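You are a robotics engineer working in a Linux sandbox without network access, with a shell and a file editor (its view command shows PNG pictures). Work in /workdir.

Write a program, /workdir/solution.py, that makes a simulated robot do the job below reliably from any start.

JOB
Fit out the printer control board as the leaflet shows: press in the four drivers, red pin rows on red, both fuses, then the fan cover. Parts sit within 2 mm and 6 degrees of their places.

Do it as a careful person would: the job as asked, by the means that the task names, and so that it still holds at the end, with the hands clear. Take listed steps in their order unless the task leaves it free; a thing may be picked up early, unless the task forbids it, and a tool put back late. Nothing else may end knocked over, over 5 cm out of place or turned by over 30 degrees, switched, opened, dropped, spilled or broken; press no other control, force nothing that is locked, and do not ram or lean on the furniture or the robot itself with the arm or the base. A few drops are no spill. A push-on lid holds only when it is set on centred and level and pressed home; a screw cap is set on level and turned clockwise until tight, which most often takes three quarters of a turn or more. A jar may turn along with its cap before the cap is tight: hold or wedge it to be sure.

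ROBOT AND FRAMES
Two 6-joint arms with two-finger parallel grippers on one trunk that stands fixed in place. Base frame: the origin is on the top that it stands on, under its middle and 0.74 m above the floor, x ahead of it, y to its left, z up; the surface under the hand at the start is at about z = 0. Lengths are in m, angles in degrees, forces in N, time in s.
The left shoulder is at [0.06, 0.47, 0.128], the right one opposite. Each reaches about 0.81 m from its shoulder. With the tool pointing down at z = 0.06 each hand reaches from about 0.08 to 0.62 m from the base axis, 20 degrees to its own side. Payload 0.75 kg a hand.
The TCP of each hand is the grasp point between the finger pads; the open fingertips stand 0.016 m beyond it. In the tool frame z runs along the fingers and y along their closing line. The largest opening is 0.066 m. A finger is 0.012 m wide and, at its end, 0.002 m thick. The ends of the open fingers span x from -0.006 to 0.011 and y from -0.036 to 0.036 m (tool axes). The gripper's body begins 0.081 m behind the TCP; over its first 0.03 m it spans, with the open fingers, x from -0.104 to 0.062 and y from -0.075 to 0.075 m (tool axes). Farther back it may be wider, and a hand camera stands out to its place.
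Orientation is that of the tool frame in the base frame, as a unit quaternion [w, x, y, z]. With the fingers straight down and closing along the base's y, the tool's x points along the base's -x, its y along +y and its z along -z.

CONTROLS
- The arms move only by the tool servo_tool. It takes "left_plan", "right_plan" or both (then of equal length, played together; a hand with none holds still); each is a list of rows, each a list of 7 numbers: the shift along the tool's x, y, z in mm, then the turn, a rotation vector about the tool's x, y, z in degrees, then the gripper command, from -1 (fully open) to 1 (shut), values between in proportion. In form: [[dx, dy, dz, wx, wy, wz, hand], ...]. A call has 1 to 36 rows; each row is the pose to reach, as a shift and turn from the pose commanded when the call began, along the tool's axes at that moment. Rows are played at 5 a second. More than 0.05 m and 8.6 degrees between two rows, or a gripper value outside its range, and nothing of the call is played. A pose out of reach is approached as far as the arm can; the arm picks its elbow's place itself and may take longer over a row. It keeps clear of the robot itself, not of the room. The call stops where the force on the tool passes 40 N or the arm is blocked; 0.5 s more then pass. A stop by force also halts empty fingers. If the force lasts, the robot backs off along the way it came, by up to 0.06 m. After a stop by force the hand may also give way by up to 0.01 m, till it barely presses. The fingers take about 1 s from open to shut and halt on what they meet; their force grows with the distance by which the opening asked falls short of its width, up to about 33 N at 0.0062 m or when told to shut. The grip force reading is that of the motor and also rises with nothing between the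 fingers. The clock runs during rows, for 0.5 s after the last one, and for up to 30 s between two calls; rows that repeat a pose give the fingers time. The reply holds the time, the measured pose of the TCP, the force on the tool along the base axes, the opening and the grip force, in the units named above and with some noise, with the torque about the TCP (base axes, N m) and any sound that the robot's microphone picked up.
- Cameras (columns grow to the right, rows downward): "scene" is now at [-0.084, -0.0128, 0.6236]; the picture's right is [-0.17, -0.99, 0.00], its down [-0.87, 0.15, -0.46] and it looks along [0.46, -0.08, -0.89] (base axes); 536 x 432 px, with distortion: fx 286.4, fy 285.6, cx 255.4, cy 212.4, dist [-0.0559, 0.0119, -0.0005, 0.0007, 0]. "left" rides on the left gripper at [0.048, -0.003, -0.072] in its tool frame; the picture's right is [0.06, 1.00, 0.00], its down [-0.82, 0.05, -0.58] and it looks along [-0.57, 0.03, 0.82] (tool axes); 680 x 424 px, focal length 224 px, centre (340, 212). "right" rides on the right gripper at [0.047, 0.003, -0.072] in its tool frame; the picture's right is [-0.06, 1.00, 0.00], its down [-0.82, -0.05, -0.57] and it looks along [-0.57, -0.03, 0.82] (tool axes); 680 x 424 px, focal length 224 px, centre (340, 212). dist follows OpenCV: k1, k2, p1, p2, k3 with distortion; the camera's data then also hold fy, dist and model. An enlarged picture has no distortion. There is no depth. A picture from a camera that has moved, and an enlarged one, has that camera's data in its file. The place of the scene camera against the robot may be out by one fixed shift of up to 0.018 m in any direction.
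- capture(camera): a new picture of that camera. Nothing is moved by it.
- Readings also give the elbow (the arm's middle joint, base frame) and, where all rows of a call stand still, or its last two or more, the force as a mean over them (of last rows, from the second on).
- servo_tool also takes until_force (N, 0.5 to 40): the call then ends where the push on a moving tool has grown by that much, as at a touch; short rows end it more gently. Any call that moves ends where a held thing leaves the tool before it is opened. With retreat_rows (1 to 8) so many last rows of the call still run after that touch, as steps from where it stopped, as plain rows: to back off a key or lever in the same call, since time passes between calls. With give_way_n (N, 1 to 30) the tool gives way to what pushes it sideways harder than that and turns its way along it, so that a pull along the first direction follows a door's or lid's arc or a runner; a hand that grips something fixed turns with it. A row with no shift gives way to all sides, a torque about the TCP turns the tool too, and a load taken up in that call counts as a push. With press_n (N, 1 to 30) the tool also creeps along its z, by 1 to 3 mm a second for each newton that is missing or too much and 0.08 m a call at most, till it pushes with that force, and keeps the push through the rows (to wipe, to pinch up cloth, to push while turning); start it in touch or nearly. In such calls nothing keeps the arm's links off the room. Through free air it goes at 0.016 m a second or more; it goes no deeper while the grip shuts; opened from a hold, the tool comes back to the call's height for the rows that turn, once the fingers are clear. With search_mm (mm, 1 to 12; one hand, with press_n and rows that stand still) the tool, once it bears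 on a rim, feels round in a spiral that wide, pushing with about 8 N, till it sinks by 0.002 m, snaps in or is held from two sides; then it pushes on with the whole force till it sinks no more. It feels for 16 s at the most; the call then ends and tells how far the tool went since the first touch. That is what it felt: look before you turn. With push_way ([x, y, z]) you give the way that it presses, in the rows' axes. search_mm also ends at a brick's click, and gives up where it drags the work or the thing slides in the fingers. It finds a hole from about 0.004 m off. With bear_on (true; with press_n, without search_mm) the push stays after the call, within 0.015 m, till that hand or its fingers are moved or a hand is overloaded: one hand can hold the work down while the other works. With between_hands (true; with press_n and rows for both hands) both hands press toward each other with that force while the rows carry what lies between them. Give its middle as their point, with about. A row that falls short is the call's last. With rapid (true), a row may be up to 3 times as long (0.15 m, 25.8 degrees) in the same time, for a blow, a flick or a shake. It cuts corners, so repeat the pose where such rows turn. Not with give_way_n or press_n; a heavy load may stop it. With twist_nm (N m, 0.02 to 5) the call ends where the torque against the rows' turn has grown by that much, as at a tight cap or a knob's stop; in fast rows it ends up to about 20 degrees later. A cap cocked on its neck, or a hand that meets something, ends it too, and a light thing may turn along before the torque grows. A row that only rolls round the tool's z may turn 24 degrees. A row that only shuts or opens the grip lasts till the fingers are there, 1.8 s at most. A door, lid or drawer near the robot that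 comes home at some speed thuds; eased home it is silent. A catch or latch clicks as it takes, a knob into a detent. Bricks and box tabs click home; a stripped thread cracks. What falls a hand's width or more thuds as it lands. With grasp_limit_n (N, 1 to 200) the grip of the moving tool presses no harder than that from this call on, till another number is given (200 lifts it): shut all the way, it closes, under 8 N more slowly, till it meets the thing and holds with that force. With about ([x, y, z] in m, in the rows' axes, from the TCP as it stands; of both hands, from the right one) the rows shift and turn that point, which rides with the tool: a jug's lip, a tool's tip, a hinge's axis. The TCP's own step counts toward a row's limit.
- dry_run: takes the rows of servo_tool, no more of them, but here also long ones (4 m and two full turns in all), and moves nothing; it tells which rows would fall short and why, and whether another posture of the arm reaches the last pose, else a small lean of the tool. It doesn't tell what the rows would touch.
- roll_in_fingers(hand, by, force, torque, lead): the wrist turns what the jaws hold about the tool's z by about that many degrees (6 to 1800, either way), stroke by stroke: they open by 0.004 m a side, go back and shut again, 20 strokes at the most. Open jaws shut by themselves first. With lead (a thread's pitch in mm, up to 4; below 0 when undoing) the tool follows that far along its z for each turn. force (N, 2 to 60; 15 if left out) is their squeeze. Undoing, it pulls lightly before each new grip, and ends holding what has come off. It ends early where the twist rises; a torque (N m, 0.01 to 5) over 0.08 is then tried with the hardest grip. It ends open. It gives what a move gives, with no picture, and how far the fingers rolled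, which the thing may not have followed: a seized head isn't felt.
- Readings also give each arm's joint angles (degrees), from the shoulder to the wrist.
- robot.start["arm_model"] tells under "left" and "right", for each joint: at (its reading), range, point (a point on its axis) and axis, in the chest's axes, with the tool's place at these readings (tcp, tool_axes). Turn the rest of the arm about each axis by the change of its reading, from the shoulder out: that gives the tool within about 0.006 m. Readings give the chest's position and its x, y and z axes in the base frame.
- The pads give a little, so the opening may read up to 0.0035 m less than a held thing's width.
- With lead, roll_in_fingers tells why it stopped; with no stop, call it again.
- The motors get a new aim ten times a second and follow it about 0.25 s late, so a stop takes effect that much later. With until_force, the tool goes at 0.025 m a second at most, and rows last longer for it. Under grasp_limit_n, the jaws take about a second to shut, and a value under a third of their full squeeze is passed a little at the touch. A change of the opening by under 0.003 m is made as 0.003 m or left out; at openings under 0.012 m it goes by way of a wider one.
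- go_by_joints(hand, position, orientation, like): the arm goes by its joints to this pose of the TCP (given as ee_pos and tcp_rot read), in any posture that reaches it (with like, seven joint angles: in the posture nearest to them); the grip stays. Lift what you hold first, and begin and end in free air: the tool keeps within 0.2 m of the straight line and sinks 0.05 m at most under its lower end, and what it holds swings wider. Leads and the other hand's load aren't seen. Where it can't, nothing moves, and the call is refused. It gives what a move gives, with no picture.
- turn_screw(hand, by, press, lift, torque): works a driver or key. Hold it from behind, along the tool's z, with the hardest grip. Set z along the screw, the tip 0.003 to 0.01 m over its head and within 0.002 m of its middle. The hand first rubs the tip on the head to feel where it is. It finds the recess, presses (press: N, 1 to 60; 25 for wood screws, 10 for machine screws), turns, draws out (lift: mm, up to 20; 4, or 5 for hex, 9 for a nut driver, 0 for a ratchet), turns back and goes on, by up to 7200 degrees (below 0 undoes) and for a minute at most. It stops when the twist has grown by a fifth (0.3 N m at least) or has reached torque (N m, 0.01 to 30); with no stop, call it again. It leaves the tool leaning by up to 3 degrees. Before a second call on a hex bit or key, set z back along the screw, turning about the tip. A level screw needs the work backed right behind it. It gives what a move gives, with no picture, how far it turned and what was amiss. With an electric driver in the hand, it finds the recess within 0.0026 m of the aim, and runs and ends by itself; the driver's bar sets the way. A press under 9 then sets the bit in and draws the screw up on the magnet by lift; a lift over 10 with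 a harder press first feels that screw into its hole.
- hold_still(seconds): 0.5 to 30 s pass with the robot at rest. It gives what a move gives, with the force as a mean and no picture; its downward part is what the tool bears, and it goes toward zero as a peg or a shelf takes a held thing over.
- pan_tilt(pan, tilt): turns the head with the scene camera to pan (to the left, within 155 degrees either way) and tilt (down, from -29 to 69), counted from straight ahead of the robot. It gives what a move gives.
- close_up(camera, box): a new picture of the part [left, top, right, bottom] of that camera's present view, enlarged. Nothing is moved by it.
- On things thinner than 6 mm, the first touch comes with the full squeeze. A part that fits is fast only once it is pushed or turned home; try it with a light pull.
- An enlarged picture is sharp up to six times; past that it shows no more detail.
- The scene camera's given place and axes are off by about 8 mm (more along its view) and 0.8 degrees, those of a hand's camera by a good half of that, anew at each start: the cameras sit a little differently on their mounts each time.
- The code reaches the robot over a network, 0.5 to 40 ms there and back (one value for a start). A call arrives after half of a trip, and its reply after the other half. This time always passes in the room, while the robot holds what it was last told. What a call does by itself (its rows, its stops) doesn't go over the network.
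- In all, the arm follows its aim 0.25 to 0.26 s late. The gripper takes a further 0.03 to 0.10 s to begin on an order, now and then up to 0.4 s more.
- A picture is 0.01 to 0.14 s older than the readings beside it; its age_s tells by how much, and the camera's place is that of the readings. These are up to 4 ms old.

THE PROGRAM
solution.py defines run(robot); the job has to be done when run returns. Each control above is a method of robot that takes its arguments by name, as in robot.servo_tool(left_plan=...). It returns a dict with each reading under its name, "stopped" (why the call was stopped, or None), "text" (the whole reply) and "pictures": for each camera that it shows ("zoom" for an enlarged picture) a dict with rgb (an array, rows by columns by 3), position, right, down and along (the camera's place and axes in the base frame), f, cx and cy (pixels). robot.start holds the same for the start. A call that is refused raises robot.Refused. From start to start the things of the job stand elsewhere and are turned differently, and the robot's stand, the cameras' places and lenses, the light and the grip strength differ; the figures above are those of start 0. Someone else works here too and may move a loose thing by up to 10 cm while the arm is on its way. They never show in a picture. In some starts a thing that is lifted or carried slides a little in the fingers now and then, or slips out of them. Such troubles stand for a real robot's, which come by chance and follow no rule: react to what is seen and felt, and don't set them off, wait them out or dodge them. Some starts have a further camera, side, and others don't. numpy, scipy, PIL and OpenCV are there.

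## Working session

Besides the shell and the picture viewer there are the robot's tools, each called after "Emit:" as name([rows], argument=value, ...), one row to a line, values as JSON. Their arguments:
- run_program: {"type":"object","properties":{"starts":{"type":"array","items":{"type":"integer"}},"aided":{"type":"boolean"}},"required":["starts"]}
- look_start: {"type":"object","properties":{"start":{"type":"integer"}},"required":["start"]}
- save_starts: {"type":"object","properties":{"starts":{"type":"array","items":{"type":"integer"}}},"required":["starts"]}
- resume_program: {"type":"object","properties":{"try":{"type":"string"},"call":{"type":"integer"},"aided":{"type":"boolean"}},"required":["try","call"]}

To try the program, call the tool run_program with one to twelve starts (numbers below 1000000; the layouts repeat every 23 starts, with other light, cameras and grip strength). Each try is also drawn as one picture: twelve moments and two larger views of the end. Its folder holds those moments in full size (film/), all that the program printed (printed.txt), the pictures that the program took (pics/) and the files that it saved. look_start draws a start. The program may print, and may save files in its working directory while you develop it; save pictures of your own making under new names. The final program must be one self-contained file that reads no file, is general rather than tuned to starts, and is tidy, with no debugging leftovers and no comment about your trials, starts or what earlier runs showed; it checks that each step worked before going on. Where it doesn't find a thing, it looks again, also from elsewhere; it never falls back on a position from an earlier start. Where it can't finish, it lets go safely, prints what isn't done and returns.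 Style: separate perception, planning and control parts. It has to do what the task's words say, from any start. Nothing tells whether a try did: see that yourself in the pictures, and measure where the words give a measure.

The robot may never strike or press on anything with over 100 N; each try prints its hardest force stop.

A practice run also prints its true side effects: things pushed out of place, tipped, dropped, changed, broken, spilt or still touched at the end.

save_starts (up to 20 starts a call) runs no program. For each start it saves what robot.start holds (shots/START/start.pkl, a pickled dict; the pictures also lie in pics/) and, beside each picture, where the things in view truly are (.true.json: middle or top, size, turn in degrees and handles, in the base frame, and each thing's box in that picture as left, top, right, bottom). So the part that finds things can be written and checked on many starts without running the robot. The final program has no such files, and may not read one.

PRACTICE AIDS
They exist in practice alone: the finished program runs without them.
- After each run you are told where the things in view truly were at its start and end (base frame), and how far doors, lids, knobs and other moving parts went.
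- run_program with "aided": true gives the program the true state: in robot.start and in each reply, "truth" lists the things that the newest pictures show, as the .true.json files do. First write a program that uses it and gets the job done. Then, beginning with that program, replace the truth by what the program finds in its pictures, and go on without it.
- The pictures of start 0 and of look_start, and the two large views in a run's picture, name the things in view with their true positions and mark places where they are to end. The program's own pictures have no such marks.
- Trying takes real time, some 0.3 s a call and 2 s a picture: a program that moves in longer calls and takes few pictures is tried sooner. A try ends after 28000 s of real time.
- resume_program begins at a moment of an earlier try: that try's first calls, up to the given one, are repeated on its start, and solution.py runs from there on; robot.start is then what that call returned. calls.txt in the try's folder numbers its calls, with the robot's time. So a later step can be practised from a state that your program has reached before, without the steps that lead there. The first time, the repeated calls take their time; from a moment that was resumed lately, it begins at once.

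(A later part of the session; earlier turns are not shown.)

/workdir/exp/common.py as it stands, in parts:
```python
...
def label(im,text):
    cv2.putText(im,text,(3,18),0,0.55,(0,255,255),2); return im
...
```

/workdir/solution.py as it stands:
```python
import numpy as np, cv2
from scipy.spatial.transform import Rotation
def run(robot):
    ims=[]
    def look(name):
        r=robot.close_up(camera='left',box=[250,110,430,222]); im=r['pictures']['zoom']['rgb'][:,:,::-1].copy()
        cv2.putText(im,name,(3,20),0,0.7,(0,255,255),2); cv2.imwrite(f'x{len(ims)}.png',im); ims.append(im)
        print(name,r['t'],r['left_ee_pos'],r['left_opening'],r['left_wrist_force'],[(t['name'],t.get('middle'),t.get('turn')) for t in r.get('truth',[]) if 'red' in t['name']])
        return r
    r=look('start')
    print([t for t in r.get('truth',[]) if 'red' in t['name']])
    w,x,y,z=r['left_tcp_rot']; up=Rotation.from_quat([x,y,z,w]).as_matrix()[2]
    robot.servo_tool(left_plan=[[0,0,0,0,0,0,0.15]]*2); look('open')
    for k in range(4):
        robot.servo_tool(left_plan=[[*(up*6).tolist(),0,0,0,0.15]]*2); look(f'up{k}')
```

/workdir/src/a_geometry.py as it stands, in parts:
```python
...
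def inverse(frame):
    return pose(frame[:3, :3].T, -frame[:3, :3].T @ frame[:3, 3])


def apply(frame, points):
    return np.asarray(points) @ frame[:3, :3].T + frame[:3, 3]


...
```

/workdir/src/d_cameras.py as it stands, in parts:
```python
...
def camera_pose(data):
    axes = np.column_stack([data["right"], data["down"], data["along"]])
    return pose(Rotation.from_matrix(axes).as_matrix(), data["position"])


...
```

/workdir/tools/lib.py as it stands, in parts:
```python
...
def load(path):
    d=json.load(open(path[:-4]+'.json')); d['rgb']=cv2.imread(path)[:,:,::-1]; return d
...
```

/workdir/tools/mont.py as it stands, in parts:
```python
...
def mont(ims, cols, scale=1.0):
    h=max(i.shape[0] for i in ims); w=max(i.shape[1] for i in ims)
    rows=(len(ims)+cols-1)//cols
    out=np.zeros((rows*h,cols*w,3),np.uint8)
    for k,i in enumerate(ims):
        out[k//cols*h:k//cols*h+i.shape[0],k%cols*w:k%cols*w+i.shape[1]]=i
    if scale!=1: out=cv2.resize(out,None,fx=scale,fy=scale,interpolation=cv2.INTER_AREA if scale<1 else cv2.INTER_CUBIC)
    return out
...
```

View /workdir/v/a.png

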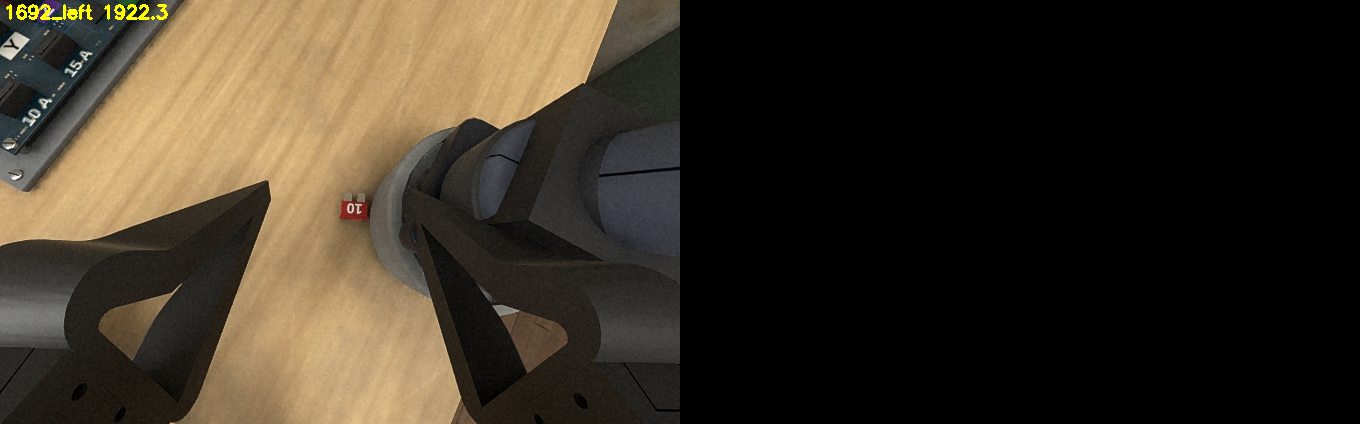

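```bash
cd /workdir; cat > dev/mast2.py <<'E'
exec(open('/workdir/dev/board.py').read())
ims=[]
for run in ('047_start50','044_start38'):
  for f in sorted(glob.glob(f'runs/{run}/pics/*_[lr]*.png'))[:90]:
    d=json.load(open(f[:-4]+'.json')); C=camera_pose(d); p=apply(inverse(C),[0,0,0.07])
    if p[2]>0.08:
        u=p[:2]/p[2]*d['f']+[340,212]
        if 60<u[0]<620 and 40<u[1]<200 and np.linalg.norm(p)<0.3:
            im=cv2.resize(cv2.imread(f),None,fx=2,fy=2,interpolation=cv2.INTER_CUBIC); im=np.clip(im*1.6,0,255).astype(np.uint8)
            for r,z in ((50,0),(50,15),(40,50),(24,80),(24,120),(24,160)):
                q=apply(inverse(C),np.array([[r*math.cos(a),r*math.sin(a),z] for a in np.linspace(0,6.28,40)])*MM); q=(q[:,:2]/q[:,2:]*d['f']+[340,212])*2
                for x,y in q: cv2.circle(im,(int(x),int(y)),1,(0,255,0),-1)
            x0=int(np.clip(u[0]*2-230,0,900)); y0=int(np.clip(u[1]*2-200,0,440))
            ims.append(label(im[y0:y0+400,x0:x0+460].copy(),str(np.round(C[:3,3]*1000))))
print(len(ims)); cv2.imwrite('v/a.png',mont(ims[:6],3))
E
python3 dev/mast2.py
```

```text
0Traceback (most recent call last):
  File "/workdir/dev/mast2.py", line 15, in <module>
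    print(len(ims)); cv2.imwrite('v/a.png',mont(ims[:6],3))
                                           ~~~~^^^^^^^^^^^
  File "/workdir/tools/mont.py", line 3, in mont
    h=max(i.shape[0] for i in ims); w=max(i.shape[1] for i in ims)
ValueError: max() iterable argument is empty
```

View /workdir/v/a.png

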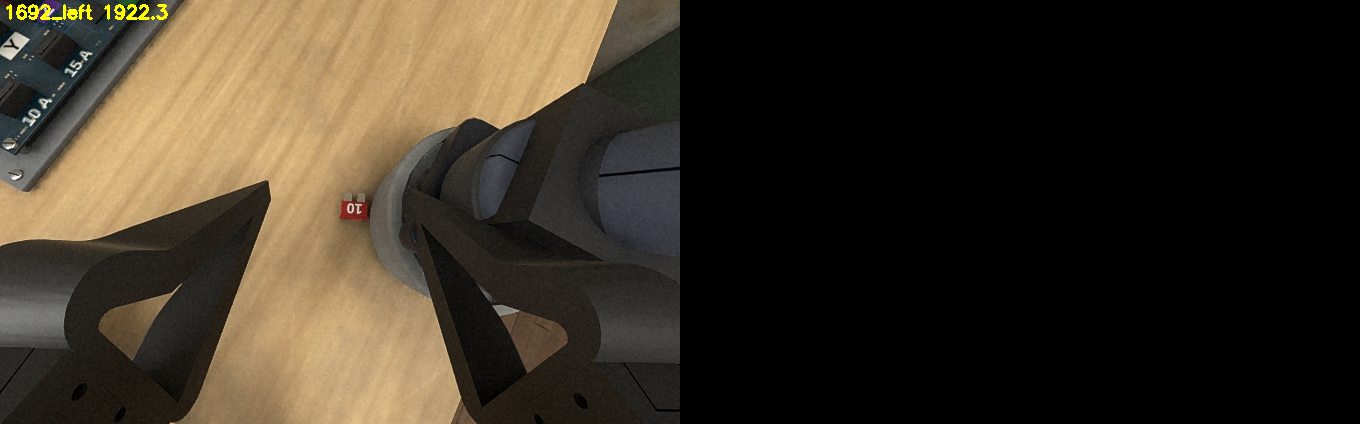

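```bash
cd /workdir; wc -l src/*.py exp/*.py; cat build.sh; cat src/i_job.py
```

```text
   160 src/a_geometry.py
   306 src/b_vision.py
   170 src/c_models.py
   210 src/d_cameras.py
   340 src/e_scene.py
   299 src/f_planning.py
   218 src/h_control.py
   480 src/i_job.py
    12 exp/body.py
    24 exp/calib.py
    60 exp/common.py
    18 exp/drop.py
    19 exp/drop2.py
    24 exp/dry.py
     2 exp/e1.py
    16 exp/e2.py
     8 exp/e3.py
    24 exp/e4.py
    10 exp/e5.py
    22 exp/e6.py
    29 exp/e7.py
    31 exp/e8.py
    10 exp/full.py
    14 exp/joints.py
    23 exp/joints2.py
    25 exp/joints3.py
    21 exp/noise.py
     5 exp/resume.py
    21 exp/settle.py
    27 exp/views.py
    24 exp/views2.py
  2652 total
#!/bin/bash
cd /workdir
if [ $# -eq 0 ]; then cat src/[a-y]_*.py > solution.py; else cat src/[a-y]_*.py exp/common.py "$@" > solution.py; fi
python3 -m py_compile solution.py && wc -l solution.py


# ======================================================================================
# Control: the job
# ======================================================================================

ACTIONS, TROUBLES = 40, 6      # how many actions a step may take, and how many may go wrong, before it is given up


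class Job:
    def __init__(self, robot):
        self.robot = robot
        self.arms = [Arm(robot, side) for side in ("right", "left")]
        self.eyes = {arm: Eye(robot, arm) for arm in self.arms}
        self.calibration = Calibration(list(self.eyes.values()))
        self.scene = None
        self.working = None       # the arm that is over the table
        self.carrying = None      # the move whose thing is in the fingers
        self.upset = True         # whether the table has to be looked over anew
        self.searches = 0         # how often a part that was needed has not been found
        self.last_site = 0 * Z    # where a part was last worked on

    # ---- getting about -----------------------------------------------------------------

    def park(self, arm):
        self.travel(arm, pointing_down([0.27, arm.outward * 0.42, 0.2]), switch=False)

    def travel(self, arm, goal, carried=None, switch=True):
        """Takes a hand through free air to a pose, once the other arm is out of the way."""
        if switch and self.working is not arm:
            if self.working:
                self.park(self.working)
            self.working, arm.aim = arm, None      # a stop of either arm resets what both are commanded
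        way = plan_way(arm, self.scene.relief(), goal, carried) if self.scene else [arm.joints_for(goal)]
        if way is None:
            raise Interrupted("no free way")
        arm.follow(way)
        if gap(arm.tool, goal)[0] > 11 * MM:
            note('TRAVEL OFF', gap(arm.tool, goal), goal[:3, 3])
            arm.synchronise()
            arm.follow(way[-1:])

    def view_from(self, arm, tool):
        """A view from a tool pose, or None if the arm cannot get there."""
        if arm.reach(tool)[1] < 0.07 or crowding(arm, tool) > 0:
            return None
        if self.scene and min(clearances(self.scene.relief(), tool, arm.WIDEST)) < 20 * MM:
            return None
        try:
            self.travel(arm, tool)
        except Interrupted as trouble:
            print(f"Leaving out a view: {trouble}")
            return None
        return self.eyes[arm].look()

    # ---- finding things ----------------------------------------------------------------

    def calibrate(self):
        """Finds the board and, from several views of it and of the fingers, each arm's true posture."""
        for arm in self.arms:
            self.park(arm)
        for arm, eye in self.eyes.items():
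            side, calibration = arm.outward, self.calibration
            for x, y, yaw in ((0.29, 0.03, 90), (0.29, 0.14, 90), (0.3, 0.08, 0), (0.2, 0.08, 30), (0.38, 0.08, 150)):
                view = self.view_from(arm, pointing_down([x, side * y, 0.2], -side * yaw))
                fit = view and (search_board(view) if calibration.board is None
                                else sight_board(view, calibration.board, 45 * MM))
                if fit:
                    calibration.add(eye, view.q, BOARD, fit)
                    break
            else:
                raise Interrupted("the board was not found")
            sightings = 0
            for x, y, yaw in ((0.16, 0.2, 60), (0.2, 0.28, 60), (0.24, 0.2, 90), (0.2, 0.14, 120), (0.34, 0.2, 45)):
                view = self.view_from(arm, pointing_down([x, side * y, 0.12], -side * yaw, -20))
                shape, fit = sight_fingers(view) if view else (None, None)
                if fit and fit.quality > 0.5:
                    calibration.add(eye, None, shape, fit)
                    sightings += 1 if fit.quality > 0.7 else 0.5
                if sightings >= 1.5:
                    break
            for yaw, tilt in ((90, 35), (135, 0), (180, -35), (180, 20), (45, 10), (0, 30), (-45, -30), (-90, -40)):
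                view = self.view_from(arm, eye.aimed_at(calibration.board[:3, 3], 0.22, -side * yaw, tilt))
                fit = view and sight_board(view, calibration.board, 25 * MM)
                if fit:
                    calibration.add(eye, view.q, BOARD, fit)
        self.scene = Scene(self.calibration.board, robot_blocks([arm.kinematics.shoulder for arm in self.arms]))

    def survey(self):
        """Looks over the table for the loose parts and for whatever else stands there."""
        scene, views = self.scene, []
        scene.loose, scene.doubtful = [], []
        for arm in sorted(self.arms, key=lambda arm: arm is not self.working):
            rows = (-0.02, 0.12, 0.26) if arm.outward > 0 else (-0.14, -0.27, -0.4)
            outlooks = ([(0.29, y, -arm.outward * 90, -10) for y in rows]
                        + [(0.4, rows[1], 0, -10), (0.3, rows[1], 0, -25), (0.17, rows[0], 0, -25)])
            for x, y, yaw, tilt in outlooks:
                view = self.view_from(arm, pointing_down([x, y, 0.19], yaw, tilt))
                if view:
                    scene.take_in(view)
                    views.append(view)
        scene.clutter = Relief.carve(views, scene.blocks())
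        for arm in self.arms:
            arm.elbow_room = max(scene.bench_edge(arm.outward) - abs(arm.kinematics.shoulder[1]) - 0.025, 0.075)
        if scene.missing():
            for large in (True, False):
                self.search(large)
            scene.clutter = Relief.carve(views, scene.blocks())

    def views_of(self, spot, distance, count):
        """Views of a spot from different sides, by the nearer arm first; each survey begins on another side."""
        sides = np.roll([(90, -15), (0, -20), (180, -20), (-90, -30), (45, 20)], -self.searches, axis=0)
        arms = sorted(self.arms, key=lambda arm: np.linalg.norm(arm.kinematics.shoulder - spot))
        views = (self.view_from(arm, self.eyes[arm].aimed_at(spot, distance, -arm.outward * yaw, tilt))
                 for arm in arms for yaw, tilt in sides)
        return itertools.islice(filter(None, views), count)

    def search(self, large):
        """Looks closely at the board and at all that the survey left in doubt, till no part of a size is missing."""
        scene = self.scene
        sites = [[spot] for spot in scene.doubts(large)]
        sites.insert(0 if scene.over_board(self.last_site, 30 * MM) else 2, scene.board_spots(large))
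        for spots in sites:
            middle = np.mean(spots, axis=0)
            views = self.views_of(middle, 0.24 if large else 0.15 if len(spots) == 1 else 0.18, 2)
            while any(model.large == large for model in scene.missing()) and (view := next(views, None)):
                note('doubt', middle * 1000)
                if middle[2] > 0:
                    scene.examine_seats(view, large)
                nearest = sorted(spots, key=lambda spot: np.linalg.norm(spot - self.last_site))
                if any([scene.examine(view, spot, large, any_pose=True) for spot in nearest]):
                    break

    def find_again(self, view, thing, leeway, prior=belief(20, 15)):
        """Updates a loose thing's pose from a view."""
        self.last_site = thing.middle
        place = track(self.scene.screened(view), thing.model, thing.place, leeway, prior)
        if place is None:
            raise Interrupted(f"the {thing.model.name} is not where it was")
        thing.place = settled(thing.model, place, view.camera)

    def true_seat(self, view, seat):
        """A seat as a view of the board shows it, which evens out what the calibration left over."""
        board = self.scene.board
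        for thing in self.scene.seated:
            view = view.past(thing.model.shape, thing.place)
        pictures = [view.enlarge(apply(board, BOARD.corners)), view.enlarge(seat[:3, 3], 25 * MM)]
        fit = view.fit(BOARD, board, pictures, (3, 2, 1.5, 1, 0.6, 0.5), belief(1.0, 0.4))
        support, _ = edge_support(BOARD, fit.place, pictures[0], view.hidden)
        seen = view.camera @ fit.place @ inverse(board) @ seat
        note('board', round(support, 2), fit.count, (seen[:3, 3] - seat[:3, 3]) * 1000, np.degrees(rotvec(seen @ inverse(seat))))
        keep(view, BOARD, fit.place, pictures[1], 'seat')
        return seen if support > 0.45 and fit.count > 60 else seat

    # ---- handling ----------------------------------------------------------------------

    def approach(self, move):
        """From above the grasp, finds the thing anew. Returns whether it lay about where it was thought to."""
        arm, thing, before = move.arm, move.thing, move.thing.place
        self.travel(arm, shifted(thing.place @ move.grasp(), Z * RISE))
        self.find_again(self.eyes[arm].look(), thing, 14 * MM)
        distance, angle = gap(before, thing.place)
        note('again', distance * 1000, angle)
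        return distance < 10 * MM and angle < 8

    def reach_round(self, move):
        """Lowers the open fingers round the thing and sees how it lies there. Returns whether it can be pinched."""
        arm, thing, grasp = move.arm, move.thing, move.grasp()
        goal = thing.place @ grasp
        corner = min(finger_points(0, (16,)), key=lambda point: goal[2, :3] @ point) * [1, 0, 1]
        arm.grip(move.grasps.opening)
        arm.hover(goal, corner, 6 * MM)
        arm.line_up(goal, corner, 0.6 * MM, 1.5, 4)
        level = apply(goal, corner)[2]
        flat = np.ptp(thing.corners[:, 2]) < 11 * MM and level < thing.corners[:, 2].min() + 1.5 * MM
        arm.feel_down(corner, level - 3 * MM * flat, 2 * MM, 1.3)
        view = self.scene.screened(self.eyes[arm].look())
        picture = view.enlarge(thing.corners, 7 * MM)
        place = close_fit(view, picture, thing.model.shape, thing.place)
        if place is not None:
            thing.place = place
        elif move.seating and not thing.model.large:
            note('PICK UNSEEN')
            return False
        move.imprint = Imprint(view, picture, thing)
        planned, reached = (move.grasps.covered(tool[:3, 3], tool[:3, :3]) for tool in (grasp, inverse(thing.place) @ arm.tool))
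        note('cover', planned, reached, (apply(arm.tool, corner) - apply(goal, corner)) * 1000, arm.reply['t'])
        if reached < (0.6 if move.seating else 0.35) * planned: note('PICK STALLED', planned, reached)
        return reached >= (0.6 if move.seating else 0.35) * planned

    def pick(self, move):
        """Takes the thing and lifts it. Returns whether the fingers got it by the faces that they were meant to."""
        arm, thing, axis = move.arm, move.thing, move.grasps.grip.axis
        if self.reach_round(move):
            arm.grip(0)
            note('pick miss', 'opening', arm.opening)
        if not -5 * MM < arm.opening - move.grasps.width < 1.7 * MM:
            if arm.command > 0.9: note('PICK WIDTH', arm.opening)
            self.back_off(move)
            return False
        held = inverse(arm.tool) @ thing.place
        middle = apply(held, move.grasps.face.mean(0))
        move.held = pose(align(held[:3, axis] * np.sign(held[1, axis]), Y), middle * [1, 0, 1]) @ shifted(held, -middle)
        self.scene.loose.remove(thing)
        self.carrying, thing.snapped = move, False
        arm.line(shifted(arm.tool, Z * RISE))
        return True

    @staticmethod
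    def back_off(move):
        """Opens the fingers and lifts them clear."""
        arm = move.arm
        arm.grip(move.grasps.opening)
        arm.line(shifted(arm.tool, Z * RISE), 5 * MM)
        arm.grip(arm.WIDEST)

    def check_hold(self, move):
        """Makes sure that the thing is in the fingers and sees whether it has slid. Returns the view."""
        arm, model = move.arm, move.thing.model
        if not move.holding:
            raise Interrupted(f"the {model.name} is not in the fingers")
        view = self.eyes[arm].look()
        now, agreement = move.imprint.locate(self.scene.screened(view), move.held)
        note('held', arm.opening, agreement, (apply(now, model.shape.middle) - apply(move.held, model.shape.middle)) * 1000, np.degrees(rotvec(now @ inverse(move.held))))
        if agreement > 0.45:
            move.held = now
        elif move.seating:
            raise Interrupted(f"the {model.name} is not seen in the fingers")
        return view.past(model.shape, view.tool @ move.held)

    def bring(self, move, place):
        """Carries the held thing to above a pose."""
        self.last_site = place[:3, 3]
        self.travel(move.arm, shifted(place @ inverse(move.held), Z * RISE),
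                    apply(move.held, move.thing.model.shape.corners))

    def let_go(self, move):
        move.thing.place = move.arm.tool @ move.held
        self.scene.loose.append(move.thing)
        self.carrying = None
        self.back_off(move)

    def set_down(self, move, place):
        """Lowers the held thing, from above a pose, till it rests, and lets go."""
        arm, point = move.arm, apply(move.held, move.thing.model.shape.middle)
        goal = place @ inverse(move.held)
        arm.hover(goal, point, 7 * MM)
        arm.feel_down(point, apply(goal, point)[2] + 3 * MM, patience=2.5)
        arm.feel_down(point, apply(goal, point)[2] - 4 * MM)
        note('down', (apply(arm.tool, point) - apply(goal, point)) * 1000)
        self.let_go(move)
        thing = move.thing
        if thing.corners[:, 2].min() < 3 * MM:
            thing.place = thing.model.resting(thing.model.nearest_rest(thing.place), 0, thing.middle * [1, 1, 0])

    def aim_at_seat(self, move, offset):
        """Lines the held thing up just over its seat. Returns the seat as seen, or None if the arm does not get there."""
        arm, model = move.arm, move.thing.model
        for tolerance in (0.8 * MM, 0.3 * MM):
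            seat = self.true_seat(self.check_hold(move), move.end)
            if min(clearances(self.scene.relief(), seat @ inverse(move.held), move.grasps.opening)) < -3 * MM:
                raise Interrupted(f"the {model.name} has slid too far in the fingers")
            entry = seat @ pose(None, offset + Z * (model.lead_in - 1 * MM)) @ inverse(move.held)
            if arm.height(move.foot) > seat[2, 3] + 8 * MM:
                arm.hover(entry, move.foot, 4.5 * MM, 5 * MM)
            miss = arm.line_up(entry, move.foot, tolerance)
        note('miss', offset * 1000, miss * 1000)
        return seat if miss < 1.2 * MM else None

    def feel_in(self, move, seat):
        """Lowers the held thing into its seat, as far as it goes with a light push. Returns whether it is in."""
        arm, model = move.arm, move.thing.model

        def standing():
            """How far the thing is beside its seat, and above it."""
            foot = apply(inverse(seat) @ arm.tool, move.foot)
            return np.linalg.norm(foot[:2]), foot[2] + model.lead_in

        arm.feel_down(move.foot, seat[2, 3] - model.lead_in + model.catch - 1 * MM, 1.5 * MM, 1.2)
        rep = lambda: apply(inverse(seat) @ arm.tool, move.foot) * 1000 + Z * model.lead_in * 1000
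        steps = [rep()]
        for force in (3, 5) if model.slender else (3, 5, 7):
            beside, above = standing()
            if beside < 3.5 * MM and above > model.catch:
                arm.lean(arm.q, move.foot, force)
                steps.append(rep())
        note('insert', np.zeros(3), *steps, arm.reply.get('heard'))
        if model.slender and standing()[1] < 4.7 * MM:
            self.check_hold(move)
            note('after', rep(), np.degrees(rotvec(inverse(seat) @ arm.tool @ move.held)))
        beside, above = standing()
        return beside < 3.5 * MM and above < 4.7 * MM

    def insert(self, move):
        """Tries the held thing at its seat and just beside it, and lets go once it is in."""
        arm, thing = move.arm, move.thing
        for offset in np.array([(0, 0, 0), (0, 0, 0), (1.2, 0, 0), (-1.2, 0, 0), (0, 1, 0), (0, -1, 0)]) * MM:
            seat, snaps = self.aim_at_seat(move, offset), arm.snaps
            if seat is not None and self.feel_in(move, seat):
                thing.snapped = arm.snaps > snaps
                self.let_go(move)
                thing.place = shifted(move.end, Z * (0 if thing.snapped else 2 * MM))
                return
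            snap(self, arm, f'in{arm.reply["t"]:.0f}')
            arm.relax()
            arm.line(shifted(arm.tool, Z * 30 * MM), 5 * MM)
            if seat is None:
                arm.synchronise()
        raise Interrupted(f"the {thing.model.name} does not go in")

    def inspect(self, arm, thing, seat):
        """Looks at a thing from over its seat. Returns the seat as seen, or None if the thing does not stand in it."""
        view = self.eyes[arm].look()
        self.find_again(view, thing, 4 * MM, UPRIGHT)
        seen = self.true_seat(view.past(thing.model.shape, thing.place), seat)
        P = inverse(seen) @ thing.place
        note('stands', P[:3, 3] * 1000, np.degrees(rotvec(P)))
        thing.place = seat @ inverse(seen) @ thing.place
        return seen if stands_in(thing, seat) else None

    def come_down(self, thing, seat, height, yaw, opening):
        """Lowers the fingertips to a height over a seat, or onto the thing in it. Returns the arm and the seat as seen."""
        arm, goal = plan_press(self.arms, self.scene.relief([thing]), seat, height, yaw, opening)
        self.travel(arm, shifted(goal, Z * RISE))
        seen = self.inspect(arm, thing, seat)
        if seen is not None:
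            goal = shifted(goal, seen[:3, 3] - seat[:3, 3])
            arm.grip(opening)
            arm.hover(goal, TIP, 6 * MM)
            arm.line_up(goal, TIP, 0.7 * MM, 2.0, 3)
            arm.feel_down(TIP, apply(goal, TIP)[2] - (0 if opening else 5 * MM))
        return arm, seen

    @staticmethod
    def bear_down(arm, thing, hardest):
        """Pushes harder and harder till the thing has snapped home and had a firm push. Returns how low the tips got."""
        q, snaps, lowest = arm.q, arm.snaps, arm.height(TIP)
        steps = [apply(arm.tool, TIP)]
        for force in range(7, hardest + 1, 3):
            had_snapped, overloaded = thing.snapped, False
            try:
                arm.lean(q, TIP, force)
            except Interrupted:
                overloaded = True
            steps.append(apply(arm.tool, TIP))
            thing.snapped, lowest = had_snapped or arm.snaps > snaps, min(lowest, arm.height(TIP))
            if overloaded: note('PRESS STOP', force)
            if overloaded:
                return lowest
            if had_snapped and force > 15 or np.linalg.norm(arm.force) > hardest + 6:
                break
        note('press', steps[0] * 1000, (np.array(steps)[1:, 2] - steps[0][2]) * 1000, force, thing.snapped, arm.opening, (steps[-1] - steps[0]) * 1000)
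        arm.lean(q, TIP, 0, 3)
        return lowest

    def push_in(self, thing, seat):
        """Pushes in a slender thing that stands in its seat, holding it by its flat faces so that it cannot tip."""
        arm, seen = self.come_down(thing, seat, 7 * MM, 90, 18 * MM)
        if seen is not None:
            arm.grip(0)
            if arm.opening > 1.5 * MM:
                self.bear_down(arm, thing, 22)
            arm.grip(18 * MM)
            arm.line(shifted(arm.tool, Z * RISE), 5 * MM)
            arm.grip(arm.WIDEST)

    def press(self, thing, seat):
        """Presses on a thing that stands in its seat. Returns whether it is home."""
        top = thing.model.shape.corners[:, 2].max()
        arm, seen = self.come_down(thing, seat, top + 2 * MM, 0, 0.0)
        if seen is None:
            return False
        left = self.bear_down(arm, thing, 28) - seen[2, 3] - top
        note('left', left * 1000)
        arm.line(shifted(arm.tool, Z * RISE))
        arm.grip(arm.WIDEST)
        return self.inspect(arm, thing, seat) is not None and left < (1.2 if thing.snapped else 0.5) * MM

    def put_back(self):
        """Sets down what is still held where it came from, and opens the hands."""
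        move = self.carrying
        if move and move.holding:
            self.bring(move, move.thing.place)
            self.set_down(move, move.thing.place)
        self.carrying = None
        for arm in self.arms:
            arm.grip(arm.WIDEST)

    def recover(self):
        """Gets back to empty hands and a known table."""
        self.put_back()
        if self.scene is None:
            self.calibrate()
        self.survey()
        self.upset = False
        note('survey', [m.name for m in self.scene.missing()], ' '.join(tell(t) for t in self.scene.loose))

    # ---- the steps ---------------------------------------------------------------------

    def shift(self, move):
        """Carries out a move, unless the thing turns out to lie otherwise than planned for.

        Its grasp counts as a miss until it has proved good, so that another one is tried after a failure.
        """
        note(tell(move.thing), tellm(move))
        misses, grasp = move.arm.misses, move.grasp()
        misses.append(move.thing.place @ grasp)
        if not self.approach(move):
            misses.pop()
            return
        if not self.pick(move):
            return
        if not move.thing.model.large:
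            self.scene.distrust(move.thing.middle)
        self.check_hold(move)
        self.bring(move, move.end)
        if move.seating:
            misses.append(move.end @ grasp)
            self.insert(move)
        else:
            self.check_hold(move)
            self.set_down(move, move.end)
            misses.pop()

    def advance(self, model, seat):
        """Takes the next action toward seating a part."""
        scene = self.scene
        if not scene.of(model):
            self.searches += 1
            raise Interrupted(f"the {model.name} was not found")
        for thing in scene.of(model):
            if stands_in(thing, seat):
                if model.slender and not thing.snapped:
                    self.push_in(thing, seat)
                if stands_in(thing, seat) and self.press(thing, seat):
                    scene.loose.remove(thing)
                    scene.seated.append(Thing(model, seat, snapped=True))
                    for arm in self.arms:
                        arm.misses.clear()
                    note('DONE', model.name, self.working.reply['t'])
                return
        move = plan_step(scene, self.arms, model, seat)
        if move is None:
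            raise Interrupted(f"the {model.name} cannot be reached")
        self.shift(move)

    def open_steps(self):
        return self.scene.open_steps() if self.scene else STEPS

    def work(self):
        """Works through the steps in their order, till all are done or one has gone wrong too often."""
        fewest, actions, troubles = len(STEPS), 0, 0
        while self.open_steps() and actions < ACTIONS and troubles <= TROUBLES:
            actions += 1
            try:
                if self.upset:
                    self.recover()
                self.advance(*self.open_steps()[0][1:])
            except (Interrupted, self.robot.Refused) as trouble:
                print(f"Looking again: {trouble}")
                note('TROUBLE', self.working.reply['t'], trouble); self.scene and save_scene(self, f"scene{self.working.reply['t']:04.0f}.pkl")
                self.upset, troubles = True, troubles + 1
            if len(self.open_steps()) < fewest:
                fewest, actions, troubles = len(self.open_steps()), 0, 0

    def withdraw(self):
        """Leaves both hands empty and clear of the work."""
        for action in (self.put_back, *(functools.partial(self.park, arm) for arm in self.arms)):
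            try:
                action()
            except (Interrupted, self.robot.Refused) as trouble:
                print(f"While withdrawing: {trouble}")


def run(robot):
    job = Job(robot)
    job.work()
    job.withdraw()
    left = [label for label, _, _ in job.open_steps()]
    print("Not done: " + ", ".join(left) if left else "All parts are pressed home.")
```

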